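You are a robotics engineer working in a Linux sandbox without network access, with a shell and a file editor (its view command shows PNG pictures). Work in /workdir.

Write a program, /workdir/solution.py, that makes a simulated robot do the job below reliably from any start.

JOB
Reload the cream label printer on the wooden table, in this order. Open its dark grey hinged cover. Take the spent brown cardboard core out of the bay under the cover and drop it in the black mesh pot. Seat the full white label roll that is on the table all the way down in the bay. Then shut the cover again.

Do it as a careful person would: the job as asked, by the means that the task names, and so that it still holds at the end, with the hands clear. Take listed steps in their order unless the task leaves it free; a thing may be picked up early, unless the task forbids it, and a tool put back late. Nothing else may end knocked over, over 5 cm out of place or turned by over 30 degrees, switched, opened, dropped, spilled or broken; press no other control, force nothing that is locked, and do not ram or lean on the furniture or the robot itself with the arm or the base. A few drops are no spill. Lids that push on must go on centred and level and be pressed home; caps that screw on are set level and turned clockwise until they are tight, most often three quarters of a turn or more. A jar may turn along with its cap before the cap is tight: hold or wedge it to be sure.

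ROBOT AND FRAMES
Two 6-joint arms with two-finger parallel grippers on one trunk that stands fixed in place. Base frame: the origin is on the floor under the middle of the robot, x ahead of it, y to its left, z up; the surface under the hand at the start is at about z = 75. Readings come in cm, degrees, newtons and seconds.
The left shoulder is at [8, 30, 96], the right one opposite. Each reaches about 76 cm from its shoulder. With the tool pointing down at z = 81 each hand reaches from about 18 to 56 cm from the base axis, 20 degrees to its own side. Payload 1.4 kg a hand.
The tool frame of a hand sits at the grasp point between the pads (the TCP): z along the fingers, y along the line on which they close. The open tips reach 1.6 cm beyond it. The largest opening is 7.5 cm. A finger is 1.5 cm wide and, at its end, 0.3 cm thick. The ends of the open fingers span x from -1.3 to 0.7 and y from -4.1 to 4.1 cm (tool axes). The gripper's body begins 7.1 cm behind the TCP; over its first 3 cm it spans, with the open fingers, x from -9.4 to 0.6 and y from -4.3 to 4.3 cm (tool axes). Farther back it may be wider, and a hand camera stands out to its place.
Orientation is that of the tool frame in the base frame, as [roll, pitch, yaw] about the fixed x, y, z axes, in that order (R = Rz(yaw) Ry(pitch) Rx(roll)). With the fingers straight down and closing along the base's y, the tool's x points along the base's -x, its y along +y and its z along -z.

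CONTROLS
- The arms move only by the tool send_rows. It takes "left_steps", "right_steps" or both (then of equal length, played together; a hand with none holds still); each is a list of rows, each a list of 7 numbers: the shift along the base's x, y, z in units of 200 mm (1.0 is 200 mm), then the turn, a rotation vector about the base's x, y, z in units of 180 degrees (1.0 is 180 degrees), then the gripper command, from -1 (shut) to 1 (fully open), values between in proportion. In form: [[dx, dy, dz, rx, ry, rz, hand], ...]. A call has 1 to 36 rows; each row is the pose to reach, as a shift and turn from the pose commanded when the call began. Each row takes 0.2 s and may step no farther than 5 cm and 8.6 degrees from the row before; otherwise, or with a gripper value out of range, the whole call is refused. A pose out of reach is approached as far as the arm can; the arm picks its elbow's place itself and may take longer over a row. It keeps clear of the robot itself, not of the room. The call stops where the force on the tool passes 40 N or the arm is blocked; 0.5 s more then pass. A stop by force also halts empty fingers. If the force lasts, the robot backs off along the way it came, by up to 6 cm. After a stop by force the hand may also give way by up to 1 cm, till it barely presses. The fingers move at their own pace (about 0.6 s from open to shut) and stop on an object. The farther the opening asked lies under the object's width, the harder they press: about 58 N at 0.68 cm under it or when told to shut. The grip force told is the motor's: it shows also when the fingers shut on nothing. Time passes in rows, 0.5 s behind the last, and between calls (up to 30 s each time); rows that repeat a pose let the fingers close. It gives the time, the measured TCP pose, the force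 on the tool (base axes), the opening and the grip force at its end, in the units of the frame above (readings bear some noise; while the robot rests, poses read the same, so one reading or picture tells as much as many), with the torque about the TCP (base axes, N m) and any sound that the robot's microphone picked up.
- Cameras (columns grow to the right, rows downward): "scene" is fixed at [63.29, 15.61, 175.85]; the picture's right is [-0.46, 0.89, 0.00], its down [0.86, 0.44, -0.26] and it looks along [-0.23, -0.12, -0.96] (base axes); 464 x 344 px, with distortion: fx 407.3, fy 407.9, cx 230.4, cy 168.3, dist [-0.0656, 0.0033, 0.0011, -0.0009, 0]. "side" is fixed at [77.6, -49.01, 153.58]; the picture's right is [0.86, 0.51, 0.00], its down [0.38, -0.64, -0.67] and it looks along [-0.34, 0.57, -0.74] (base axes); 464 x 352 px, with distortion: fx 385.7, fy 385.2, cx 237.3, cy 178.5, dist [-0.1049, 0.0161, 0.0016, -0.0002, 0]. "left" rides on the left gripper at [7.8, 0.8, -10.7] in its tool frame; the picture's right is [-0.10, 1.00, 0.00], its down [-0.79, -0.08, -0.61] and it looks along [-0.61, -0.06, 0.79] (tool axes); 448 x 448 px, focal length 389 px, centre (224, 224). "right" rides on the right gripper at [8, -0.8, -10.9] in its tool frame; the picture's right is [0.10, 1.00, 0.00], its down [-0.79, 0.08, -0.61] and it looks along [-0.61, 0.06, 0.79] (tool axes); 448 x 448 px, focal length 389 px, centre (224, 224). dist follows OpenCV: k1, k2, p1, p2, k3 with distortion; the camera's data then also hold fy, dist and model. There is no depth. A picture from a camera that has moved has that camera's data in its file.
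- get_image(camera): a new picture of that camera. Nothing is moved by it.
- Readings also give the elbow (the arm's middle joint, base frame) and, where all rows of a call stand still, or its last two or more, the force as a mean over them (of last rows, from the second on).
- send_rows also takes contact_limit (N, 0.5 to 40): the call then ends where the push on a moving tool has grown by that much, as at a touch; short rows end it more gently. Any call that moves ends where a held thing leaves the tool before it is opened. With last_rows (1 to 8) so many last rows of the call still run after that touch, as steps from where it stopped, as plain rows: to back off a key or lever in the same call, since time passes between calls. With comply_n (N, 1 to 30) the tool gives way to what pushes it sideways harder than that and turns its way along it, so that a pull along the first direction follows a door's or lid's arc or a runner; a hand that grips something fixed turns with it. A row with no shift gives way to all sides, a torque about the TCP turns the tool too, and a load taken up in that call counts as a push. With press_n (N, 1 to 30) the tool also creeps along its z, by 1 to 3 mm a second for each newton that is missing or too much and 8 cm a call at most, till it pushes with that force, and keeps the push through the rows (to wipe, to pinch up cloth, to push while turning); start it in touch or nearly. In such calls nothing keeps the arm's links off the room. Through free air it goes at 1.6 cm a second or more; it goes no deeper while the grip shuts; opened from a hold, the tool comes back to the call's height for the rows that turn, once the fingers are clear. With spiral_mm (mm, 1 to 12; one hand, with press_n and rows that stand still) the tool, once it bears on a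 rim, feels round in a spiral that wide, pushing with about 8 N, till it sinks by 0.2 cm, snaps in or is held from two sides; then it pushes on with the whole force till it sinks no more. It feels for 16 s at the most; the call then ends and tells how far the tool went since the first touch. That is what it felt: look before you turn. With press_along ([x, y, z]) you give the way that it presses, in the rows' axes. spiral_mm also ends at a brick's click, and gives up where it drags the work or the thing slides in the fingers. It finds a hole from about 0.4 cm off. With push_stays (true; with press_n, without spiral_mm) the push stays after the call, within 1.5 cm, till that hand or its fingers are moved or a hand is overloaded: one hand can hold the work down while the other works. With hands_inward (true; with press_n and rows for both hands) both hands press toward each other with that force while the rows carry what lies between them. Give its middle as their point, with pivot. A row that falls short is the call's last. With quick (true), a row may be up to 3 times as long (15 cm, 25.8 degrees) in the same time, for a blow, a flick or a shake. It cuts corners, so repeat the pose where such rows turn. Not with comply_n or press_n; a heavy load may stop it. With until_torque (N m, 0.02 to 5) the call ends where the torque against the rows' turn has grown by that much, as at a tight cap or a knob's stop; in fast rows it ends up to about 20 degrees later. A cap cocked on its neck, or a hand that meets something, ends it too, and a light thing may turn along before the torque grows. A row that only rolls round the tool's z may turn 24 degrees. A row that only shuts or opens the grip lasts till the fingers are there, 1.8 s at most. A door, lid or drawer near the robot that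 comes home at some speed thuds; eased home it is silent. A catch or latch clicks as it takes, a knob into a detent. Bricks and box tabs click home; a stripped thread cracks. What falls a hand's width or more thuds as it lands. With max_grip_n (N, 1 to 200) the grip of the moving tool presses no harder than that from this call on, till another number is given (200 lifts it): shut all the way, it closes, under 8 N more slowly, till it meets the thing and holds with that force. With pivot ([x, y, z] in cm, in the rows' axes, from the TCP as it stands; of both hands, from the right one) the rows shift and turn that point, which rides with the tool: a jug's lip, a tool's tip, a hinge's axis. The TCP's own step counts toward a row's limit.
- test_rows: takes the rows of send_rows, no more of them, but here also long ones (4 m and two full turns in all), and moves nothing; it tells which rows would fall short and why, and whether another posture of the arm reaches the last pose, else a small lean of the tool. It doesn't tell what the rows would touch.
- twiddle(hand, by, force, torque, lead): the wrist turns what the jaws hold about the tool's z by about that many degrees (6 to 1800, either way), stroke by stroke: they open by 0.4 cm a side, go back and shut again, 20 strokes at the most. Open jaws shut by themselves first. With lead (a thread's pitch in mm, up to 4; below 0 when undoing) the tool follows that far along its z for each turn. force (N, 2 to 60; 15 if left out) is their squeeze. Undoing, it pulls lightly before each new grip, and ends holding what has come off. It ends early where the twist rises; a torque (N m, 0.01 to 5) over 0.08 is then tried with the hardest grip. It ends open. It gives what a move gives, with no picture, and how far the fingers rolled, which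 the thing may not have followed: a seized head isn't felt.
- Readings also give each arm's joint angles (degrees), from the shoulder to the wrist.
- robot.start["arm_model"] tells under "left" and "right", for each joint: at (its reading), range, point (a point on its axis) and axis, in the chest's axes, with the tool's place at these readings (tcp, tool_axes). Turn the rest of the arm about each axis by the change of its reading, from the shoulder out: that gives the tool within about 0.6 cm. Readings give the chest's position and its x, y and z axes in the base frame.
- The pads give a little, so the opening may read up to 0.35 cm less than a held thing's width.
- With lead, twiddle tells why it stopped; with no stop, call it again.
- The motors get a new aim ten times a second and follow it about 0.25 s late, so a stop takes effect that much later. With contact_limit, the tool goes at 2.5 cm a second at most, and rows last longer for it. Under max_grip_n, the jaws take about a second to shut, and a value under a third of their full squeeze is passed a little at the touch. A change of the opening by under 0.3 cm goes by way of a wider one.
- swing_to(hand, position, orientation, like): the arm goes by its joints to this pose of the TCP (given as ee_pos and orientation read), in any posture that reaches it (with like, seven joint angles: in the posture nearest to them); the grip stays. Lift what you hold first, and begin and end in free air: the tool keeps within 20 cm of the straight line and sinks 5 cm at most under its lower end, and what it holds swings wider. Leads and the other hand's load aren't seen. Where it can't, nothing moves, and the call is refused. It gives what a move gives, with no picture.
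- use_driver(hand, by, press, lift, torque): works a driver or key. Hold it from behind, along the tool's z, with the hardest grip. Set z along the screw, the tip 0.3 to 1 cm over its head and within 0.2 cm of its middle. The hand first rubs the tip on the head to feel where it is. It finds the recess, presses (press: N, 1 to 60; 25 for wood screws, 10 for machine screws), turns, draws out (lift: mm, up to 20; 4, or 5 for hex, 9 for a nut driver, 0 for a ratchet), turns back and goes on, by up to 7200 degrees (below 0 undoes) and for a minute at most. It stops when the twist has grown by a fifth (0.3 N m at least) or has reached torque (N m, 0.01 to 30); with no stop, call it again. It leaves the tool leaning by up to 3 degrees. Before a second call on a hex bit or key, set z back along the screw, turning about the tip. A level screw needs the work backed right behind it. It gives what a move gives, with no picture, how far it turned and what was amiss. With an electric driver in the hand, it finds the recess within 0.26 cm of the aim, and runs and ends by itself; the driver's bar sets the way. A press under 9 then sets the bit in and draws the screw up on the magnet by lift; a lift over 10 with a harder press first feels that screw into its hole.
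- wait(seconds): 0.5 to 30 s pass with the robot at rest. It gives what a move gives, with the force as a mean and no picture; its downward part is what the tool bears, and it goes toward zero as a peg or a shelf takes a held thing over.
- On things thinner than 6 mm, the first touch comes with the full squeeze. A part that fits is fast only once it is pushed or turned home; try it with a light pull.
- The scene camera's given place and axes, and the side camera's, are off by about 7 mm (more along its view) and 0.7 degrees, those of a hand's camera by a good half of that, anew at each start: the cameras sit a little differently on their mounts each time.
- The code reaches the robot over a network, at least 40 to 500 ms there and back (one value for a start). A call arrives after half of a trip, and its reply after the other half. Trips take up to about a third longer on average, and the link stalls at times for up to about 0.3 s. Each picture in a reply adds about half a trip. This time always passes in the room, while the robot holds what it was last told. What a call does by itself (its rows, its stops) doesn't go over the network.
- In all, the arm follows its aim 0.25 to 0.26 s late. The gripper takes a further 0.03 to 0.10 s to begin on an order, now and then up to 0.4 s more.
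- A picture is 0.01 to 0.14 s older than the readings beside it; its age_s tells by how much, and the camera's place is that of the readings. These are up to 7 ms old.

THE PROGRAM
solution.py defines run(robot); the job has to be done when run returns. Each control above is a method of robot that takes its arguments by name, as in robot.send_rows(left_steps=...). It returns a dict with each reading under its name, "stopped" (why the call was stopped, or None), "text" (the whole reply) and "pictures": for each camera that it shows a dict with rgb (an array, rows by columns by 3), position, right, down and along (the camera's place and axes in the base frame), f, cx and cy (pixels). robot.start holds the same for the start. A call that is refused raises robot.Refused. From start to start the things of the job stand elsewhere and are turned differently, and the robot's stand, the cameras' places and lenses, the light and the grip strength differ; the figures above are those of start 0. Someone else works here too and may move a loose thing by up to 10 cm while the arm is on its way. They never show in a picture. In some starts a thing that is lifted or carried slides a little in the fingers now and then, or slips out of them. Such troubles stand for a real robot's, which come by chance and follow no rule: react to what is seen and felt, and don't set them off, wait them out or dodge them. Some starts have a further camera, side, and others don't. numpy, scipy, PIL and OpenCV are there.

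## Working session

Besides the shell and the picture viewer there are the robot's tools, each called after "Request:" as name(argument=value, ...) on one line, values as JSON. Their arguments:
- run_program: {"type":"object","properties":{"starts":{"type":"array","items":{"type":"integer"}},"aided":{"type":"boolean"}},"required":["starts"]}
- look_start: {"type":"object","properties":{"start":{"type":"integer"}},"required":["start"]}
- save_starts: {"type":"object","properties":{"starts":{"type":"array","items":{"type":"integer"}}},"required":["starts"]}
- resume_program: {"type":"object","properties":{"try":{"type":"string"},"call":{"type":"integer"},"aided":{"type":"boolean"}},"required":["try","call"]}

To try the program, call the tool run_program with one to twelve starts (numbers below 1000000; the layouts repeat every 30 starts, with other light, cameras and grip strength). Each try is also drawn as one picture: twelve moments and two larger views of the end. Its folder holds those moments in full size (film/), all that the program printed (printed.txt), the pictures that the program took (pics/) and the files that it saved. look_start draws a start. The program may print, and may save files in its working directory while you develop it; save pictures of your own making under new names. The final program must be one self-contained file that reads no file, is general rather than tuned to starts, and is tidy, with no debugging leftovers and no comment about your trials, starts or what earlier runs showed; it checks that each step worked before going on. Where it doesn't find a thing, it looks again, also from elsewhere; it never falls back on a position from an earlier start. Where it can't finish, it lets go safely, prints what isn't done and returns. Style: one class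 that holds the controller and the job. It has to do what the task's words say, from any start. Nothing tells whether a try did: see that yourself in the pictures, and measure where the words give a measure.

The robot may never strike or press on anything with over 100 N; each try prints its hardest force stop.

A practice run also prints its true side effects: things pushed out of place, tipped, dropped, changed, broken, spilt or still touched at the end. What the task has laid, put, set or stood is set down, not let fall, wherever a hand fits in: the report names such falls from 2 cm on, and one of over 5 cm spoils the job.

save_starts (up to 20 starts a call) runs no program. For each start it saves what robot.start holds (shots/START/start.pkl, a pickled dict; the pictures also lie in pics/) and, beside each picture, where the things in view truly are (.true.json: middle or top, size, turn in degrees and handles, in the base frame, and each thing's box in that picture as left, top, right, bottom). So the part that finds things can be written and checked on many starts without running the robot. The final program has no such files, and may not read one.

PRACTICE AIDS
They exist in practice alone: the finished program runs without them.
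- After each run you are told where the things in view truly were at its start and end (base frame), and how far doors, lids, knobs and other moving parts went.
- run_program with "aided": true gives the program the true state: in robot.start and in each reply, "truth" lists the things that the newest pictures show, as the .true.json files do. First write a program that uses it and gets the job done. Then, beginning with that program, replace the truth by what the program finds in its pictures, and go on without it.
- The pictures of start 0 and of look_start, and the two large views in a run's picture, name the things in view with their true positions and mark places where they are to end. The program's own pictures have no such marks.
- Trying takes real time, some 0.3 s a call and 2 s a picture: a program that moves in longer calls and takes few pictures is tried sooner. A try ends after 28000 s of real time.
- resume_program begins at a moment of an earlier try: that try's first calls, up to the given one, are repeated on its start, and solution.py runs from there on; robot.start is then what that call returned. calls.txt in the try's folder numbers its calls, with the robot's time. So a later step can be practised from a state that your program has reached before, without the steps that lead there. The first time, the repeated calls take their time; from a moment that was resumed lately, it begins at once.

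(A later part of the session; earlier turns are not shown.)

Request:
run_program(starts=[389785,443770,352991,756462,829963,859904,702135,212386,485207,237888,698719,379760], aided=true)

```text
start 389785: the program ran to its end; ended at 230 s after 118 calls; force stops 0; side effects: none; picture: runs/030_start389785/film.png
truly, at the start (base frame, cm): label printer lid middle [53.1, 3.0, 85.9], turned to -0.0 degrees (shut 0.0, open 105.0); pen pot middle [45.3, -11.0, 79.9], turned 6.0 degrees; label roll middle [43.1, 17.7, 79.0], turned 11.0 degrees; packing tape roll middle [49.9, 41.1, 81.0], turned -89.0 degrees; print button middle [43.4, 7.2, 85.6], slid to -0.0 (shut 0.0, open 0.3); printer power switch middle [43.4, -1.4, 85.6], turned to 12.0 degrees (shut -12.0, open 12.0); label printer middle [45.2, 3.0, 80.2], turned -90.0 degrees; label printer cord middle [68.3, -9.9, 78.5]
truly, at the end (base frame, cm): label printer lid middle [53.1, 3.0, 85.9], turned to -0.0 degrees (shut 0.0, open 105.0); spent label core middle [45.9, -10.8, 79.4], turned -105.0 degrees; pen pot middle [45.3, -11.0, 79.9], turned 6.0 degrees; label roll middle [52.8, 3.4, 81.0], turned -19.0 degrees; packing tape roll middle [49.9, 41.1, 81.0], turned -89.0 degrees
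truly, parts that move: label printer lid turns from 0 (shut) to 105 (open) degrees: -0 at the start, -0 to 100.7 on the way, -0 at the end; print button slides from 0 (shut) to 3 (open) mm: -0 at the start, -0 to -0 on the way, -0 at the end; printer power switch turns from -12 (shut) to 12 (open) degrees: 12 at the start, 12 to 12 on the way, 12 at the end; gashed adapter box lid turns from 0 (shut) to 170 (open) degrees: -0 at the start, -0 to -0 on the way, -0 at the end; flat adapter box lid turns from 0 (shut) to 170 (open) degrees: -0 at the start, -0 to -0 on the way, -0 at the end; long box lid turns from 0 (shut) to 170 (open) degrees: -0 at the start, -0 to -0 on the way, -0 at the end
The core is in the pot, the roll is seated and the cover is shut.

start 443770: the program ran to its end; ended at 232 s after 130 calls; force stops 0; side effects: none; picture: runs/030_start443770/film.png
truly, at the start (base frame, cm): label printer lid middle [58.1, -2.0, 85.9], turned to -0.0 degrees (shut 0.0, open 105.0); pen pot middle [53.3, -17.4, 79.9], turned -13.0 degrees; label roll middle [62.8, 18.3, 79.0], turned -89.0 degrees; packing tape roll middle [54.9, 36.1, 81.0], turned -89.0 degrees; printer power switch middle [48.4, -6.4, 85.6], turned to 12.0 degrees (shut -12.0, open 12.0); print button middle [48.4, 2.2, 85.6], slid to -0.0 (shut 0.0, open 0.3); label printer middle [50.2, -2.0, 80.2], turned -90.0 degrees; label printer cord middle [73.3, -14.9, 78.5]
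truly, at the end (base frame, cm): label printer lid middle [58.1, -2.0, 85.9], turned to -0.0 degrees (shut 0.0, open 105.0); spent label core middle [53.7, -17.6, 79.4], turned -131.0 degrees; pen pot middle [53.3, -17.5, 79.9], turned -14.0 degrees; label roll middle [58.0, -1.9, 81.0], turned -128.0 degrees; packing tape roll middle [54.9, 36.1, 81.0], turned -89.0 degrees
truly, parts that move: label printer lid turns from 0 (shut) to 105 (open) degrees: -0 at the start, -0 to 103.5 on the way, -0 at the end; printer power switch turns from -12 (shut) to 12 (open) degrees: 12 at the start, 12 to 12 on the way, 12 at the end; print button slides from 0 (shut) to 3 (open) mm: -0 at the start, -0 to -0 on the way, -0 at the end; gashed adapter box lid turns from 0 (shut) to 170 (open) degrees: -0 at the start, -0 to -0 on the way, -0 at the end; flat adapter box lid turns from 0 (shut) to 170 (open) degrees: -0 at the start, -0 to -0 on the way, -0 at the end; long box lid turns from 0 (shut) to 170 (open) degrees: -0 at the start, -0 to -0 on the way, -0 at the end
The core is in the pot, the roll is seated and the cover is shut.

start 352991: the program ran to its end; ended at 221 s after 124 calls; force stops 0; side effects: none; picture: runs/030_start352991/film.png
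truly, at the start (base frame, cm): label printer lid middle [53.1, -2.0, 85.9], turned to -0.0 degrees (shut 0.0, open 105.0); pen pot middle [43.4, -35.2, 79.9], turned 166.0 degrees; label roll middle [45.9, 13.1, 79.0], turned 51.0 degrees; packing tape roll middle [49.9, 36.1, 81.0], turned -89.0 degrees; free end of the packing tape roll middle [49.8, 42.0, 79.1], turned to 0.0 degrees (shut -10.0, open 178.0); printer power switch middle [43.4, -6.4, 85.6], turned to 12.0 degrees (shut -12.0, open 12.0); print button middle [43.4, 2.2, 85.6], slid to -0.0 (shut 0.0, open 0.3); label printer middle [45.2, -2.0, 80.2], turned -90.0 degrees; label printer cord middle [68.3, -14.9, 78.5]; small flat box lid middle [76.3, 53.1, 78.4], turned to -0.0 degrees (shut 0.0, open 170.0)
truly, at the end (base frame, cm): label printer lid middle [53.1, -2.0, 85.9], turned to -0.0 degrees (shut 0.0, open 105.0); spent label core middle [43.8, -35.3, 79.4], turned -128.0 degrees; pen pot middle [43.4, -35.2, 79.9], turned 166.0 degrees; label roll middle [53.4, -2.2, 81.0], turned 16.0 degrees; packing tape roll middle [49.9, 36.1, 81.0], turned -89.0 degrees; free end of the full spare tape roll middle [32.4, 79.0, 98.4], turned to 0.0 degrees (shut -10.0, open 178.0); full spare tape roll middle [31.0, 85.0, 98.4], turned -90.0 degrees; twelve volt two amp adapter box middle [10.0, 86.0, 98.4], turned -87.0 degrees
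truly, parts that move: label printer lid turns from 0 (shut) to 105 (open) degrees: -0 at the start, -0 to 103.9 on the way, -0 at the end; free end of the packing tape roll turns from -10 (shut) to 178 (open) degrees: 0 at the start, 0 to 0 on the way, 0 at the end; printer power switch turns from -12 (shut) to 12 (open) degrees: 12 at the start, 12 to 12 on the way, 12 at the end; print button slides from 0 (shut) to 3 (open) mm: -0 at the start, -0 to -0 on the way, -0 at the end; small flat box lid turns from 0 (shut) to 170 (open) degrees: -0 at the start, -0 to -0 on the way, -0 at the end; free end of the full spare tape roll turns from -10 (shut) to 178 (open) degrees: 0 at the start, 0 to 0 on the way, 0 at the end; gashed adapter box lid turns from 0 (shut) to 170 (open) degrees: -0 at the start, -0 to -0 on the way, -0 at the end; flat adapter box lid turns from 0 (shut) to 170 (open) degrees: -0 at the start, -0 to -0 on the way, -0 at the end
The core is in the pot, the roll is seated and the cover is shut.

start 756462: the program ran to its end; ended at 238 s after 121 calls; force stops 0; side effects: none; picture: runs/030_start756462/film.png
truly, at the start (base frame, cm): label printer lid middle [53.1, -2.0, 85.9], turned to -0.0 degrees (shut 0.0, open 105.0); pen pot middle [51.5, -26.1, 79.9], turned -170.0 degrees; label roll middle [53.1, 14.5, 79.0], turned -78.0 degrees; packing tape roll middle [49.9, 36.1, 81.0], turned -89.0 degrees; free end of the packing tape roll middle [49.8, 42.0, 79.1], turned to 0.0 degrees (shut -10.0, open 178.0); printer power switch middle [43.4, -6.4, 85.6], turned to 12.0 degrees (shut -12.0, open 12.0); print button middle [43.4, 2.2, 85.6], slid to -0.0 (shut 0.0, open 0.3); label printer middle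 [45.2, -2.0, 80.2], turned -90.0 degrees; label printer cord middle [68.3, -14.9, 78.5]; small flat box lid middle [76.3, 53.1, 78.4], turned to -0.0 degrees (shut 0.0, open 170.0); flat adapter box lid middle [83.7, 26.6, 79.8], turned to -0.0 degrees (shut 0.0, open 170.0); small flat box middle [76.7, 53.1, 76.7], turned -90.0 degrees
truly, at the end (base frame, cm): label printer lid middle [53.1, -2.0, 85.9], turned to -0.0 degrees (shut 0.0, open 105.0); spent label core middle [52.2, -26.0, 79.4], turned -104.0 degrees; pen pot middle [51.5, -26.1, 79.9], turned -170.0 degrees; label roll middle [53.2, -2.0, 81.0], turned -114.0 degrees; packing tape roll middle [49.9, 36.1, 81.0], turned -89.0 degrees; printer power switch middle [43.4, -6.3, 85.6], turned to 12.0 degrees (shut -12.0, open 12.0)
truly, parts that move: label printer lid turns from 0 (shut) to 105 (open) degrees: -0 at the start, -0 to 105 on the way, -0 at the end; free end of the packing tape roll turns from -10 (shut) to 178 (open) degrees: 0 at the start, 0 to 0 on the way, 0 at the end; printer power switch turns from -12 (shut) to 12 (open) degrees: 12 at the start, 12 to 12 on the way, 12 at the end; print button slides from 0 (shut) to 3 (open) mm: -0 at the start, -0 to -0 on the way, -0 at the end; small flat box lid turns from 0 (shut) to 170 (open) degrees: -0 at the start, -0 to -0 on the way, -0 at the end; flat adapter box lid turns from 0 (shut) to 170 (open) degrees: -0 at the start, -0 to -0 on the way, -0 at the end; gashed adapter box lid turns from 0 (shut) to 170 (open) degrees: -0 at the start, -0 to -0 on the way, -0 at the end; long box lid turns from 0 (shut) to 170 (open) degrees: -0 at the start, -0 to -0 on the way, -0 at the end
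The core is in the pot, the roll is seated and the cover is shut.

start 829963: the program ran to its end; ended at 200 s after 119 calls; force stops 0; side effects: none; picture: runs/030_start829963/film.png
truly, at the start (base frame, cm): label printer lid middle [48.1, 8.0, 85.9], turned to -0.0 degrees (shut 0.0, open 105.0); pen pot middle [36.5, -15.1, 79.9], turned 74.0 degrees; label roll middle [39.6, 29.3, 79.0], turned -169.0 degrees; print button middle [38.4, 12.2, 85.6], slid to -0.0 (shut 0.0, open 0.3); packing tape roll middle [44.9, 46.1, 81.0], turned -89.0 degrees; label printer middle [40.2, 8.0, 80.2], turned -90.0 degrees; printer power switch middle [38.4, 3.6, 85.6], turned to 12.0 degrees (shut -12.0, open 12.0); label printer cord middle [63.3, -4.9, 78.5]; gashed adapter box lid middle [78.6, 24.9, 79.8], turned to -0.0 degrees (shut 0.0, open 170.0); flat adapter box lid middle [78.7, 36.6, 79.8], turned to -0.0 degrees (shut 0.0, open 170.0); gashed adapter box middle [78.6, 24.5, 77.4], turned -92.0 degrees; flat adapter box middle [78.7, 36.2, 77.4], turned -92.0 degrees; long box lid middle [79.6, 50.4, 82.9], turned to -0.0 degrees (shut 0.0, open 170.0)
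truly, at the end (base frame, cm): label printer lid middle [48.1, 8.0, 85.9], turned to -0.0 degrees (shut 0.0, open 105.0); spent label core middle [37.0, -14.8, 79.4], turned -115.0 degrees; pen pot middle [36.5, -15.1, 79.9], turned 74.0 degrees; label roll middle [48.5, 8.0, 81.0], turned 135.0 degrees; packing tape roll middle [44.9, 46.1, 81.0], turned -89.0 degrees; print button middle [38.4, 12.2, 85.6], slid to -0.0 (shut 0.0, open 0.3)
truly, parts that move: label printer lid turns from 0 (shut) to 105 (open) degrees: -0 at the start, -0 to 105 on the way, -0 at the end; print button slides from 0 (shut) to 3 (open) mm: -0 at the start, -0 to -0 on the way, -0 at the end; printer power switch turns from -12 (shut) to 12 (open) degrees: 12 at the start, 12 to 12 on the way, 12 at the end; gashed adapter box lid turns from 0 (shut) to 170 (open) degrees: -0 at the start, -0 to -0 on the way, -0 at the end; flat adapter box lid turns from 0 (shut) to 170 (open) degrees: -0 at the start, -0 to -0 on the way, -0 at the end; long box lid turns from 0 (shut) to 170 (open) degrees: -0 at the start, -0 to -0 on the way, -0 at the end
The core is in the pot, the roll is seated and the cover is shut.

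start 859904: the program ran to its end; ended at 228 s after 126 calls; force stops 0; side effects: none; picture: runs/030_start859904/film.png
truly, at the start (base frame, cm): label printer lid middle [48.1, -2.0, 85.9], turned to -0.0 degrees (shut 0.0, open 105.0); pen pot middle [47.7, -24.0, 79.9], turned 49.0 degrees; label roll middle [48.8, 18.2, 79.0], turned -152.0 degrees; packing tape roll middle [44.9, 36.1, 81.0], turned -89.0 degrees; free end of the packing tape roll middle [44.8, 42.0, 79.1], turned to 0.0 degrees (shut -10.0, open 178.0); printer power switch middle [38.4, -6.4, 85.6], turned to 12.0 degrees (shut -12.0, open 12.0); print button middle [38.4, 2.2, 85.6], slid to -0.0 (shut 0.0, open 0.3); label printer middle [40.2, -2.0, 80.2], turned -90.0 degrees; label printer cord middle [63.3, -14.9, 78.5]; flat adapter box lid middle [78.7, 26.6, 79.8], turned to -0.0 degrees (shut 0.0, open 170.0); small flat box lid middle [71.3, 53.1, 78.4], turned to -0.0 degrees (shut 0.0, open 170.0); flat adapter box middle [78.7, 26.2, 77.4], turned -92.0 degrees; small flat box middle [71.7, 53.1, 76.7], turned -90.0 degrees; long box lid middle [79.6, 40.4, 82.9], turned to -0.0 degrees (shut 0.0, open 170.0); label printer plug middle [74.7, -9.9, 77.1], turned -86.0 degrees; long box middle [79.6, 40.7, 78.9], turned -95.0 degrees
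truly, at the end (base frame, cm): label printer lid middle [48.1, -2.0, 85.9], turned to -0.0 degrees (shut 0.0, open 105.0); spent label core middle [48.3, -23.9, 79.4], turned -103.0 degrees; pen pot middle [47.7, -24.0, 79.9], turned 49.0 degrees; label roll middle [48.4, -2.2, 81.0], turned 177.0 degrees; packing tape roll middle [44.9, 36.1, 81.0], turned -89.0 degrees
truly, parts that move: label printer lid turns from 0 (shut) to 105 (open) degrees: -0 at the start, -0 to 101.6 on the way, -0 at the end; free end of the packing tape roll turns from -10 (shut) to 178 (open) degrees: 0 at the start, 0 to 0 on the way, 0 at the end; printer power switch turns from -12 (shut) to 12 (open) degrees: 12 at the start, 12 to 12 on the way, 12 at the end; print button slides from 0 (shut) to 3 (open) mm: -0 at the start, -0 to -0 on the way, -0 at the end; flat adapter box lid turns from 0 (shut) to 170 (open) degrees: -0 at the start, -0 to -0 on the way, -0 at the end; small flat box lid turns from 0 (shut) to 170 (open) degrees: -0 at the start, -0 to -0 on the way, -0 at the end; long box lid turns from 0 (shut) to 170 (open) degrees: -0 at the start, -0 to -0 on the way, -0 at the end; gashed adapter box lid turns from 0 (shut) to 170 (open) degrees: -0 at the start, -0 to -0 on the way, -0 at the end
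The core is in the pot, the roll is seated and the cover is shut.

start 702135: the program ran to its end; ended at 226 s after 116 calls; force stops 0; side effects: none; picture: runs/030_start702135/film.png
truly, at the start (base frame, cm): label printer lid middle [48.1, 8.0, 85.9], turned to -0.0 degrees (shut 0.0, open 105.0); pen pot middle [44.4, -11.9, 79.9], turned -119.0 degrees; label roll middle [49.9, 27.1, 79.0], turned 18.0 degrees; print button middle [38.4, 12.2, 85.6], slid to -0.0 (shut 0.0, open 0.3); packing tape roll middle [44.9, 46.1, 81.0], turned -89.0 degrees; label printer middle [40.2, 8.0, 80.2], turned -90.0 degrees; printer power switch middle [38.4, 3.6, 85.6], turned to 12.0 degrees (shut -12.0, open 12.0); label printer cord middle [63.3, -4.9, 78.5]; gashed adapter box lid middle [78.6, 24.9, 79.8], turned to -0.0 degrees (shut 0.0, open 170.0); flat adapter box lid middle [78.7, 36.6, 79.8], turned to -0.0 degrees (shut 0.0, open 170.0); gashed adapter box middle [78.6, 24.5, 77.4], turned -92.0 degrees; flat adapter box middle [78.7, 36.2, 77.4], turned -92.0 degrees
truly, at the end (base frame, cm): label printer lid middle [48.1, 8.0, 85.9], turned to -0.0 degrees (shut 0.0, open 105.0); spent label core middle [45.0, -11.8, 79.4], turned -114.0 degrees; pen pot middle [44.4, -11.9, 79.9], turned -119.0 degrees; label roll middle [48.4, 7.8, 81.0], turned -37.0 degrees; packing tape roll middle [44.9, 46.1, 81.0], turned -89.0 degrees; print button middle [38.4, 12.2, 85.6], slid to -0.0 (shut 0.0, open 0.3); free end of the full spare tape roll middle [27.4, 89.0, 98.4], turned to 0.0 degrees (shut -10.0, open 178.0)
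truly, parts that move: label printer lid turns from 0 (shut) to 105 (open) degrees: -0 at the start, -0 to 105 on the way, -0 at the end; print button slides from 0 (shut) to 3 (open) mm: -0 at the start, -0 to -0 on the way, -0 at the end; printer power switch turns from -12 (shut) to 12 (open) degrees: 12 at the start, 12 to 12 on the way, 12 at the end; gashed adapter box lid turns from 0 (shut) to 170 (open) degrees: -0 at the start, -0 to -0 on the way, -0 at the end; flat adapter box lid turns from 0 (shut) to 170 (open) degrees: -0 at the start, -0 to -0 on the way, -0 at the end; free end of the full spare tape roll turns from -10 (shut) to 178 (open) degrees: 0 at the start, 0 to 0 on the way, 0 at the end; long box lid turns from 0 (shut) to 170 (open) degrees: -0 at the start, -0 to -0 on the way, -0 at the end
The core is in the pot, the roll is seated and the cover is shut.

start 212386: the program ran to its end; ended at 209 s after 118 calls; force stops 0; side effects: none; picture: runs/030_start212386/film.png
truly, at the start (base frame, cm): label printer lid middle [48.1, 3.0, 85.9], turned to -0.0 degrees (shut 0.0, open 105.0); pen pot middle [43.6, -31.5, 79.9], turned 155.0 degrees; label roll middle [51.3, 25.5, 79.0], turned -1.0 degrees; packing tape roll middle [44.9, 41.1, 81.0], turned -89.0 degrees; print button middle [38.4, 7.2, 85.6], slid to -0.0 (shut 0.0, open 0.3); label printer middle [40.2, 3.0, 80.2], turned -90.0 degrees; printer power switch middle [38.4, -1.4, 85.6], turned to 12.0 degrees (shut -12.0, open 12.0); label printer cord middle [63.3, -9.9, 78.5]; flat adapter box lid middle [78.7, 31.6, 79.8], turned to -0.0 degrees (shut 0.0, open 170.0); flat adapter box middle [78.7, 31.2, 77.4], turned -92.0 degrees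; gashed adapter box lid middle [78.6, 19.9, 79.8], turned to -0.0 degrees (shut 0.0, open 170.0); gashed adapter box middle [78.6, 19.5, 77.4], turned -92.0 degrees; long box lid middle [79.6, 45.4, 82.9], turned to -0.0 degrees (shut 0.0, open 170.0); small flat box lid middle [71.3, 58.1, 78.4], turned to -0.0 degrees (shut 0.0, open 170.0); label printer plug middle [74.7, -4.9, 77.1], turned -86.0 degrees; long box middle [79.6, 45.7, 78.9], turned -95.0 degrees
truly, at the end (base frame, cm): label printer lid middle [48.1, 3.0, 85.9], turned to -0.0 degrees (shut 0.0, open 105.0); spent label core middle [44.2, -31.6, 79.4], turned -125.0 degrees; pen pot middle [43.6, -31.5, 79.9], turned 155.0 degrees; label roll middle [48.1, 3.0, 81.0], turned -62.0 degrees; packing tape roll middle [44.9, 41.1, 81.0], turned -89.0 degrees; print button middle [38.4, 7.2, 85.6], slid to -0.0 (shut 0.0, open 0.3); full spare tape roll middle [26.0, 90.0, 98.4], turned -90.0 degrees
truly, parts that move: label printer lid turns from 0 (shut) to 105 (open) degrees: -0 at the start, -0 to 103.6 on the way, -0 at the end; print button slides from 0 (shut) to 3 (open) mm: -0 at the start, -0 to -0 on the way, -0 at the end; printer power switch turns from -12 (shut) to 12 (open) degrees: 12 at the start, 12 to 12 on the way, 12 at the end; flat adapter box lid turns from 0 (shut) to 170 (open) degrees: -0 at the start, -0 to -0 on the way, -0 at the end; gashed adapter box lid turns from 0 (shut) to 170 (open) degrees: -0 at the start, -0 to -0 on the way, -0 at the end; long box lid turns from 0 (shut) to 170 (open) degrees: -0 at the start, -0 to -0 on the way, -0 at the end; small flat box lid turns from 0 (shut) to 170 (open) degrees: -0 at the start, -0 to -0 on the way,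 -0 at the end
The core is in the pot, the roll is seated and the cover is shut.

start 485207: the program ran to its end; ended at 198 s after 124 calls; force stops 0; side effects: none; picture: runs/030_start485207/film.png
truly, at the start (base frame, cm): label printer lid middle [53.1, 8.0, 85.9], turned to -0.0 degrees (shut 0.0, open 105.0); pen pot middle [49.1, -22.7, 79.9], turned -114.0 degrees; label roll middle [42.0, 27.2, 79.0], turned 105.0 degrees; print button middle [43.4, 12.2, 85.6], slid to -0.0 (shut 0.0, open 0.3); packing tape roll middle [49.9, 46.1, 81.0], turned -89.0 degrees; label printer middle [45.2, 8.0, 80.2], turned -90.0 degrees; printer power switch middle [43.4, 3.6, 85.6], turned to 12.0 degrees (shut -12.0, open 12.0); label printer cord middle [68.3, -4.9, 78.5]
truly, at the end (base frame, cm): label printer lid middle [53.1, 8.0, 85.9], turned to -0.0 degrees (shut 0.0, open 105.0); spent label core middle [49.5, -22.7, 79.4], turned -129.0 degrees; pen pot middle [49.1, -22.7, 79.9], turned -114.0 degrees; label roll middle [53.2, 8.0, 81.0], turned 58.0 degrees; packing tape roll middle [49.9, 46.1, 81.0], turned -89.0 degrees; free end of the full spare tape roll middle [32.4, 89.0, 98.4], turned to 0.0 degrees (shut -10.0, open 178.0); print button middle [43.4, 12.2, 85.6], slid to -0.0 (shut 0.0, open 0.3)
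truly, parts that move: label printer lid turns from 0 (shut) to 105 (open) degrees: -0 at the start, -0 to 100.5 on the way, -0 at the end; print button slides from 0 (shut) to 3 (open) mm: -0 at the start, -0 to -0 on the way, -0 at the end; printer power switch turns from -12 (shut) to 12 (open) degrees: 12 at the start, 12 to 12 on the way, 12 at the end; free end of the full spare tape roll turns from -10 (shut) to 178 (open) degrees: 0 at the start, 0 to 0 on the way, 0 at the end; gashed adapter box lid turns from 0 (shut) to 170 (open) degrees: -0 at the start, -0 to -0 on the way, -0 at the end; flat adapter box lid turns from 0 (shut) to 170 (open) degrees: -0 at the start, -0 to -0 on the way, -0 at the end; long box lid turns from 0 (shut) to 170 (open) degrees: -0 at the start, -0 to -0 on the way, -0 at the end
The core is in the pot, the roll is seated and the cover is shut.

start 237888: the program ran to its end; ended at 256 s after 151 calls; force stops 0; side effects: none; picture: runs/030_start237888/film.png
truly, at the start (base frame, cm): label printer lid middle [58.1, 3.0, 85.9], turned to -0.0 degrees (shut 0.0, open 105.0); pen pot middle [47.4, -14.0, 79.9], turned -51.0 degrees; label roll middle [62.1, 24.7, 79.0], turned 41.0 degrees; packing tape roll middle [54.9, 41.1, 81.0], turned -89.0 degrees; print button middle [48.4, 7.2, 85.6], slid to -0.0 (shut 0.0, open 0.3); printer power switch middle [48.4, -1.4, 85.6], turned to 12.0 degrees (shut -12.0, open 12.0); label printer middle [50.2, 3.0, 80.2], turned -90.0 degrees; label printer cord middle [73.3, -9.9, 78.5]
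truly, at the end (base frame, cm): label printer lid middle [58.1, 3.0, 85.9], turned to -0.0 degrees (shut 0.0, open 105.0); spent label core middle [47.6, -14.1, 79.4], turned -117.0 degrees; pen pot middle [47.4, -14.0, 79.9], turned -51.0 degrees; label roll middle [58.3, 3.0, 81.0], turned -1.0 degrees; printer roll bay top [58.3, 3.0, 77.0], turned -90.0 degrees; packing tape roll middle [54.9, 41.1, 81.0], turned -89.0 degrees
truly, parts that move: label printer lid turns from 0 (shut) to 105 (open) degrees: -0 at the start, -0 to 102 on the way, -0 at the end; print button slides from 0 (shut) to 3 (open) mm: -0 at the start, -0 to -0 on the way, -0 at the end; printer power switch turns from -12 (shut) to 12 (open) degrees: 12 at the start, 12 to 12 on the way, 12 at the end; gashed adapter box lid turns from 0 (shut) to 170 (open) degrees: -0 at the start, -0 to -0 on the way, -0 at the end; flat adapter box lid turns from 0 (shut) to 170 (open) degrees: -0 at the start, -0 to -0 on the way, -0 at the end; long box lid turns from 0 (shut) to 170 (open) degrees: -0 at the start, -0 to -0 on the way, -0 at the end
c56 trouble: the core is no longer where it was
The core is in the pot, the roll is seated and the cover is shut.

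start 698719: the program ran to its end; ended at 203 s after 122 calls; force stops 0; side effects: none; picture: runs/030_start698719/film.png
truly, at the start (base frame, cm): label printer lid middle [53.1, -2.0, 85.9], turned to -0.0 degrees (shut 0.0, open 105.0); pen pot middle [51.7, -23.8, 79.9], turned -8.0 degrees; label roll middle [49.2, 19.1, 79.0], turned 73.0 degrees; packing tape roll middle [49.9, 36.1, 81.0], turned -89.0 degrees; free end of the packing tape roll middle [49.8, 42.0, 79.1], turned to 0.0 degrees (shut -10.0, open 178.0); printer power switch middle [43.4, -6.4, 85.6], turned to 12.0 degrees (shut -12.0, open 12.0); print button middle [43.4, 2.2, 85.6], slid to -0.0 (shut 0.0, open 0.3); label printer middle [45.2, -2.0, 80.2], turned -90.0 degrees; label printer cord middle [68.3, -14.9, 78.5]; flat adapter box lid middle [83.7, 26.6, 79.8], turned to -0.0 degrees (shut 0.0, open 170.0)
truly, at the end (base frame, cm): label printer lid middle [53.1, -2.0, 85.9], turned to -0.0 degrees (shut 0.0, open 105.0); spent label core middle [52.2, -23.8, 79.4], turned -100.0 degrees; pen pot middle [51.7, -23.8, 79.9], turned -8.0 degrees; label roll middle [53.1, -2.0, 81.0], turned 28.0 degrees; packing tape roll middle [49.9, 36.1, 81.0], turned -89.0 degrees; twelve volt two amp adapter box middle [10.0, 86.0, 98.4], turned -87.0 degrees; twelve volt two amp adapter box lid middle [10.0, 86.4, 100.8], turned to -0.0 degrees (shut 0.0, open 170.0); printer power switch middle [43.4, -6.4, 85.6], turned to 12.0 degrees (shut -12.0, open 12.0)
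truly, parts that move: label printer lid turns from 0 (shut) to 105 (open) degrees: -0 at the start, -0 to 103.1 on the way, -0 at the end; free end of the packing tape roll turns from -10 (shut) to 178 (open) degrees: 0 at the start, 0 to 0 on the way, 0 at the end; printer power switch turns from -12 (shut) to 12 (open) degrees: 12 at the start, 12 to 12 on the way, 12 at the end; print button slides from 0 (shut) to 3 (open) mm: -0 at the start, -0 to -0 on the way, -0 at the end; flat adapter box lid turns from 0 (shut) to 170 (open) degrees: -0 at the start, -0 to -0 on the way, -0 at the end; twelve volt two amp adapter box lid turns from 0 (shut) to 170 (open) degrees: -0 at the start, -0 to -0 on the way, -0 at the end; gashed adapter box lid turns from 0 (shut) to 170 (open) degrees: -0 at the start, -0 to -0 on the way, -0 at the end; long box lid turns from 0 (shut) to 170 (open) degrees: -0 at the start, -0 to -0 on the way, -0 at the end
The core is in the pot, the roll is seated and the cover is shut.

start 379760: the program ran to its end; ended at 213 s after 122 calls; force stops 0; side effects: none; picture: runs/030_start379760/film.png
truly, at the start (base frame, cm): label printer lid middle [53.1, 3.0, 85.9], turned to -0.0 degrees (shut 0.0, open 105.0); pen pot middle [49.7, -30.0, 79.9], turned -160.0 degrees; label roll middle [50.7, 18.8, 79.0], turned 180.0 degrees; packing tape roll middle [49.9, 41.1, 81.0], turned -89.0 degrees; print button middle [43.4, 7.2, 85.6], slid to -0.0 (shut 0.0, open 0.3); printer power switch middle [43.4, -1.4, 85.6], turned to 12.0 degrees (shut -12.0, open 12.0); label printer middle [45.2, 3.0, 80.2], turned -90.0 degrees; label printer cord middle [68.3, -9.9, 78.5]; flat adapter box lid middle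 [83.7, 31.6, 79.8], turned to -0.0 degrees (shut 0.0, open 170.0)
truly, at the end (base frame, cm): label printer lid middle [53.1, 3.0, 85.9], turned to -0.0 degrees (shut 0.0, open 105.0); spent label core middle [50.3, -30.0, 79.4], turned -125.0 degrees; pen pot middle [49.7, -30.0, 79.9], turned -160.0 degrees; label roll middle [53.0, 3.3, 81.0], turned 137.0 degrees; packing tape roll middle [49.9, 41.1, 81.0], turned -89.0 degrees
truly, parts that move: label printer lid turns from 0 (shut) to 105 (open) degrees: -0 at the start, -0 to 103.4 on the way, -0 at the end; print button slides from 0 (shut) to 3 (open) mm: -0 at the start, -0 to -0 on the way, -0 at the end; printer power switch turns from -12 (shut) to 12 (open) degrees: 12 at the start, 12 to 12 on the way, 12 at the end; flat adapter box lid turns from 0 (shut) to 170 (open) degrees: -0 at the start, -0 to -0 on the way, -0 at the end; gashed adapter box lid turns from 0 (shut) to 170 (open) degrees: -0 at the start, -0 to -0 on the way, -0 at the end; long box lid turns from 0 (shut) to 170 (open) degrees: -0 at the start, -0 to -0 on the way, -0 at the end
The core is in the pot, the roll is seated and the cover is shut.
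```

```bash
cd /workdir/runs; grep -H ASKEW 030_*/log.txt | cut -c1-220; echo; sed -n '/^c38 /,/^c80 /p' 030_start237888/log.txt | cut -c1-210
```

```text
030_start212386/log.txt:  ASKEW open_cover/lift_cover held False [-0.02  3.54  0.29] [-0.68 -0.15 -1.61] [35.2, 42.4, 0.0, 52.5, 69.0, 101.4, 33.1] slack -0.11
030_start237888/log.txt:  ASKEW open_cover/lift_cover held False [ 0.26  3.72 -0.05] [-1.   -0.13 -2.09] [32.2, 46.0, 0.0, 52.3, 47.6, 108.0, 24.7] slack -0.31
030_start352991/log.txt:  ASKEW open_cover/lift_cover held False [0.27 4.74 0.41] [-1.15 -0.01 -2.01] [40.3, 45.1, 0.0, 53.0, 52.4, 113.3, 35.9] slack -0.09
030_start379760/log.txt:  ASKEW open_cover/lift_cover held False [0.12 5.21 0.25] [-1.29 -0.02 -2.21] [33.8, 44.0, 0.0, 51.9, 60.3, 103.6, 31.7] slack -0.28
030_start389785/log.txt:  ASKEW open_cover/lift_cover held False [0.4  4.38 0.86] [-0.96 -0.16 -2.11] [33.5, 44.5, 0.0, 52.5, 59.1, 106.1, 29.6] slack -0.13
030_start389785/log.txt:  ASKEW seat_roll/let_go held False [ 0.3  3.9 -1.4] [ 0.05 -0.21 -0.71] [25.5, 42.6, 0.0, 68.7, 37.8, 74.2, -17.5] slack 4.33
030_start389785/log.txt:  ASKEW sight_printer/travel held False [ 0.7   3.93 -1.3 ] [ 0.03  0.11 -0.81] [26.8, 40.9, 0.0, 62.6, 58.8, 84.0, -11.2] slack 2.88
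030_start443770/log.txt:  ASKEW open_cover/lift_cover held False [-0.35  4.45  1.94] [-1.24  0.04 -2.28] [39.5, 47.3, 0.0, 52.2, 40.9, 117.1, 29.7] slack -0.19
030_start485207/log.txt:  ASKEW open_cover/lift_cover held False [-0.25  4.03 -0.2 ] [-0.91 -0.01 -2.01] [27.4, 44.3, 0.0, 51.6, 65.3, 101.7, 20.3] slack -0.26
030_start698719/log.txt:  ASKEW open_cover/lift_cover held False [-0.18  4.15  0.21] [-1.11  0.07 -2.13] [40.1, 44.8, 0.0, 53.3, 51.8, 111.2, 33.0] slack -0.16
030_start756462/log.txt:  ASKEW open_cover/lift_cover held False [-0.01  4.97  0.3 ] [-1.26  0.05 -2.12] [41.4, 45.2, 0.0, 51.9, 52.5, 112.0, 32.1] slack -0.14
030_start859904/log.txt:  ASKEW open_cover/lift_cover held False [0.03 3.79 0.75] [-0.98 -0.08 -1.64] [42.6, 42.9, 0.0, 52.5, 62.4, 108.0, 39.0] slack -0.17

c38 image right
  fit010 look_at_printer seen 0.92 n 344 cov 1.00 x [  0.18  -0.88  -0.4   -3.03   1.17   2.13 102.66] dx [ 0.18 -0.88 -0.4  -3.03  1.17  2.13  1.21]
  fit011 look_in_bay seen 1.00 n 69 cov 1.00 x [-0.12 -0.15  0.11 -0.28  0.55  0.  ] dx [-0.12 -0.15  0.11 -0.28  0.55  0.  ]
c39 t71.4 r take/set_opening n2 [52.92, -1.32, 93.27] [-179.7, 31.6, -140.2] F [0.4, 0.6, 0.1] o 4.81 0.0 q4 53.6 lag [0. 0. 0.]
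c40 t72.9 r take/travel n4 [54.04, -1.24, 90.92] [178.6, 42.5, -131.0] F [5.7, 2.8, 0.1] o 4.81 0.0 q4 73.6 lag [0. 0. 0.]
c41 image right
  fit012 look_at_printer seen 0.95 n 273 cov 0.96 x [  0.1   -0.6   -0.74  -3.07   0.82   1.91 102.52] dx [-0.08  0.28 -0.34 -0.03 -0.35 -0.22 -0.14]
  fit013 look seen 1.00 n 52 cov 1.00 x [ 0.01 -0.01 -0.02 -0.04  0.16  0.  ] dx [ 0.01 -0.01 -0.02 -0.04  0.16  0.  ]
c42 t75.9 r take/settle n7 [55.44, 0.15, 89.06] [178.6, 42.9, -130.5] F [-5.7, -3.4, -0.3] o 4.81 0.0 q4 68.7 lag [0. 0. 0.]
c43 t76.9 r take/settle n2 [55.64, 0.44, 88.89] [178.7, 43.0, -130.3] F [-5.8, -2.5, -0.5] o 4.81 0.0 q4 67.8 lag [ 0.13  0.23 -0.16]
  LEFT take 0.3 0.08
c44 image right
  fit014 look_at_printer seen 0.88 n 199 cov 0.99 x [  0.29  -0.75  -0.69  -2.98   0.68   1.62 102.46] dx [ 0.19 -0.15  0.05  0.09 -0.13 -0.29 -0.05]
  fit015 look seen 0.99 n 49 cov 0.99 x [ 0.01  0.04 -0.02 -0.22  0.01  0.  ] dx [ 0.01  0.04 -0.02 -0.22  0.01  0.  ]
c45 t79.8 r take/settle n6 [56.73, 2.28, 87.05] [178.4, 43.4, -130.1] F [-5.6, -3.7, -0.8] o 4.81 0.1 q4 62.1 lag [ 0.13  0.23 -0.16]
c46 t80.8 r take/settle n2 [56.74, 2.33, 86.89] [178.5, 43.6, -130.1] F [1.2, 0.4, 1.4] o 4.81 0.1 q4 62.5 lag [-0.    0.1  -0.47]
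c47 t81.8 r take/settle n2 [56.35, 2.06, 85.93] [178.1, 42.7, -130.4] F [2.7, 1.6, 0.8] o 4.81 0.1 q4 64.2 lag [-0.14 -0.06 -0.67]
c48 t82.9 r take/settle n2 [56.26, 1.96, 85.93] [177.9, 42.4, -130.5] F [-4.2, -2.6, -0.9] o 4.81 0.0 q4 64.1 lag [-0.   -0.03 -0.18]
c49 t83.9 r take/settle n2 [56.7, 2.08, 86.91] [178.3, 43.2, -130.3] F [-3.4, -1.4, -1.8] o 4.81 0.1 q4 62.4 lag [0.21 0.06 0.3 ]
  LEFT take 0.25 0.33
c50 image right
  fit016 look_at_printer seen 0.86 n 157 cov 0.94 x [  0.18  -0.55  -0.79  -3.     0.61   1.74 102.42] dx [-0.1   0.19 -0.1  -0.03 -0.08  0.12 -0.04]
  fit017 look seen 0.99 n 43 cov 0.99 x [ 0.07  0.08 -0.05 -0.29 -0.05  0.  ] dx [ 0.07  0.08 -0.05 -0.29 -0.05  0.  ]
c51 t86.5 r take/settle n5 [57.8, 3.19, 85.52] [178.6, 43.7, -130.1] F [-7.1, -4.8, -0.5] o 4.81 0.1 q4 57.0 lag [0.1  0.08 0.09]
c52 t87.5 r take/settle n2 [57.77, 3.3, 85.32] [178.6, 43.7, -130.1] F [1.2, 1.4, 1.7] o 4.81 0.1 q4 57.3 lag [-0.06  0.02 -0.29]
c53 t88.5 r take/settle n2 [57.53, 3.15, 84.49] [178.4, 43.4, -130.2] F [5.5, 2.9, 1.1] o 4.81 0.2 q4 59.0 lag [-0.19 -0.1  -0.53]
c54 t89.5 r take/settle n2 [57.52, 3.13, 84.51] [178.4, 43.3, -130.2] F [0.4, 1.3, -0.4] o 4.81 0.1 q4 59.0 lag [-0.15 -0.13 -0.19]
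c55 t90.6 r take/settle n2 [57.46, 3.04, 84.55] [178.3, 43.1, -130.3] F [-1.5, -0.7, -1.5] o 4.81 0.1 q4 58.9 lag [-0.11 -0.14  0.14]
  LEFT take 0.25 0.46
c56 image right
  fit018 look_at_printer seen 0.89 n 80 cov 1.00 x [  0.17  -0.58  -0.82  -3.03   0.55   1.37 102.37] dx [-0.01 -0.03 -0.02 -0.02 -0.06 -0.37 -0.05]
  fit019 look seen 0.56 n 34 cov 0.56 x [-0.25 -0.26 -0.01  3.37  1.09 -0.  ] dx [-0.25 -0.26 -0.01  3.37  1.09 -0.  ]
TROUBLE the core is no longer where it was
  GAP True back_off start -0.79 min -0.79 end -0.02 solid,pose,point (np.int64(2), np.int64(0), np.int64(7))
c57 t93.3 r back_off/travel n6 [55.5, 0.54, 87.34] [178.0, 42.0, -131.0] F [6.8, 3.9, -0.1] o 4.81 0.0 q4 68.2 lag [0. 0. 0.]
c58 t94.9 r back_off/set_opening n2 [55.72, 0.8, 87.76] [178.1, 43.3, -130.4] F [5.6, 3.5, 0.3] o 7.49 0.0 q4 68.5 lag [0. 0. 0.]
  GAP True park start -0.66 min -0.66 end 34.08 solid,pose,point (np.int64(4), np.int64(0), np.int64(12))
      TRUTH label printer lid 102.0
c59 t100.6 r park/travel n25 [24.06, -46.07, 101.57] [177.1, 18.6, 134.8] F [-2.4, 2.4, -3.2] o 7.49 0.1 q4 108.1 lag [0. 0. 0.]
c60 image scene
c61 image side
  fit020 find_printer seen 0.99 n 256 cov 0.99 x [57.98  3.02 74.96 -0.09] dx [-0.32  0.22 -0.04 -0.09]
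  fit021 find_printer seen 0.95 n 231 cov 0.83 x [58.04  2.99 75.12  0.09] dx [-0.26 -0.31  0.12  0.09]
c62 t107.8 r sight_printer/travel n23 [52.61, -0.82, 94.37] [177.9, 32.9, -143.0] F [-9.0, -5.0, -2.2] o 7.49 0.2 q4 53.8 lag [0. 0. 0.]
c63 image right
  fit022 look_at_printer seen 0.93 n 378 cov 1.00 x [  0.08  -0.86  -0.43  -3.05   1.12   1.75 102.96] dx [-0.1  -0.28  0.39 -0.02  0.57  0.38  0.6 ]
  fit023 look_in_bay seen 1.00 n 70 cov 1.00 x [-0.2  -0.19  0.17 -0.43  0.72 -0.  ] dx [-0.2  -0.19  0.17 -0.43  0.72 -0.  ]
c64 t111.2 r take/set_opening n2 [52.62, -0.8, 94.39] [177.9, 33.0, -143.0] F [-5.2, -3.0, -1.4] o 4.81 0.0 q4 53.8 lag [0. 0. 0.]
c65 t112.4 r take/travel n3 [53.5, -0.91, 91.0] [178.0, 42.2, -136.0] F [5.8, 2.7, 0.5] o 4.81 0.0 q4 75.7 lag [0. 0. 0.]
c66 image right
  fit024 look_at_printer seen 0.94 n 288 cov 0.97 x [ -0.01  -0.59  -0.73  -3.24   0.8    1.64 102.78] dx [-0.09  0.27 -0.31 -0.19 -0.32 -0.11 -0.18]
  fit025 look seen 0.99 n 53 cov 0.99 x [ 0.01 -0.03 -0.04 -0.12 -0.07  0.  ] dx [ 0.01 -0.03 -0.04 -0.12 -0.07  0.  ]
c67 t115.5 r take/settle n7 [55.25, 0.36, 89.1] [178.3, 43.0, -135.6] F [-7.8, -4.4, 0.5] o 4.81 0.0 q4 71.1 lag [0. 0. 0.]
c68 t116.5 r take/settle n2 [55.35, 0.6, 88.9] [178.2, 43.1, -135.6] F [-5.4, -3.8, -0.8] o 4.81 0.0 q4 70.5 lag [ 0.05  0.2  -0.17]
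  LEFT take 0.3 0.06
c69 image right
  fit026 look_at_printer seen 0.86 n 219 cov 0.99 x [  0.14  -0.82  -0.65  -3.24   0.9    1.44 102.79] dx [ 0.15 -0.23  0.08 -0.    0.1  -0.2   0.01]
  fit027 look seen 1.00 n 50 cov 1.00 x [ 0.01  0.02 -0.03 -0.23  0.19  0.  ] dx [ 0.01  0.02 -0.03 -0.23  0.19  0.  ]
c70 t119.3 r take/settle n6 [56.31, 2.19, 86.89] [177.8, 43.1, -135.6] F [-7.0, -4.0, 0.9] o 4.81 0.0 q4 65.4 lag [ 0.05  0.2  -0.17]
c71 t120.3 r take/settle n2 [56.44, 2.26, 86.72] [177.8, 43.2, -135.5] F [-3.4, -2.0, 0.7] o 4.81 0.0 q4 65.0 lag [ 0.13  0.22 -0.36]
  LEFT take 0.25 0.12
c72 image right
  fit028 look_at_printer seen 0.85 n 156 cov 0.94 x [  0.17  -0.71  -0.73  -3.12   0.79   1.46 102.7 ] dx [ 0.03  0.1  -0.08  0.12 -0.11  0.02 -0.09]
  fit029 look seen 0.93 n 45 cov 0.93 x [ 0.09  0.12 -0.07 -0.22 -0.11  0.  ] dx [ 0.09  0.12 -0.07 -0.22 -0.11  0.  ]
c73 t122.8 r take/settle n5 [57.76, 3.42, 85.2] [178.0, 43.9, -135.2] F [-5.9, -3.8, -0.3] o 4.81 0.1 q4 59.3 lag [ 0.13  0.22 -0.36]
c74 t123.8 r take/settle n2 [57.66, 3.33, 84.9] [177.8, 43.6, -135.3] F [7.0, 4.3, 0.8] o 4.81 0.0 q4 59.8 lag [-0.1   0.13 -0.55]
  LEFT take 0.25 0.23
c75 image right
  fit030 look_at_printer seen 0.86 n 94 cov 1.00 x [  0.09  -0.68  -0.79  -3.12   0.75   1.38 102.67] dx [-0.07  0.03 -0.06  0.   -0.03 -0.08 -0.03]
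  fit031 look seen 0.99 n 37 cov 0.99 x [ 0.08  0.14 -0.03  0.05 -0.19  0.  ] dx [ 0.08  0.14 -0.03  0.05 -0.19  0.  ]
      TRUTH spent label core ((58.2, 2.9, 81.0), 0)
c76 t126.7 r take/grip n3 [57.55, 3.35, 84.8] [177.8, 43.4, -135.5] F [-2.9, -1.9, -0.1] o 2.78 25.5 q4 59.9 lag [-0.1   0.13 -0.55]
c77 t128.0 r take/grip n3 [57.56, 3.36, 84.8] [177.8, 43.4, -135.5] F [-2.6, -2.4, 0.6] o 2.78 25.5 q4 59.9 lag [-0.1   0.13 -0.55]
  GAP True lift start -0.61 min -0.61 end 5.46 solid,pose,point (np.int64(2), np.int64(0), np.int64(29))
      TRUTH spent label core ((58.2, 3.3, 91.4), 4)
c78 t132.0 r lift/travel n17 [57.49, 3.27, 95.31] [177.8, 47.8, -135.7] F [-3.2, -1.2, -3.1] o 2.76 24.7 q4 52.5 lag [0.  0.  0.8]
c79 image right
  fit032 look_at_load seen 0.97 n 65 cov 0.97 x [-0.11  0.03  0.02 -0.07 -0.91  0.05] dx [-0.11  0.03  0.02 -0.07 -0.91  0.05]
      TRUTH spent label core ((40.9, -11.1, 93.2), 7)
c80 t137.3 r drop_core/travel n21 [40.66, -10.5, 96.75] [176.7, 35.8, -161.7] F [2.8, 1.0, 0.1] o 2.76 24.3 q4 106.8 lag [0.  0.  0.8]
```

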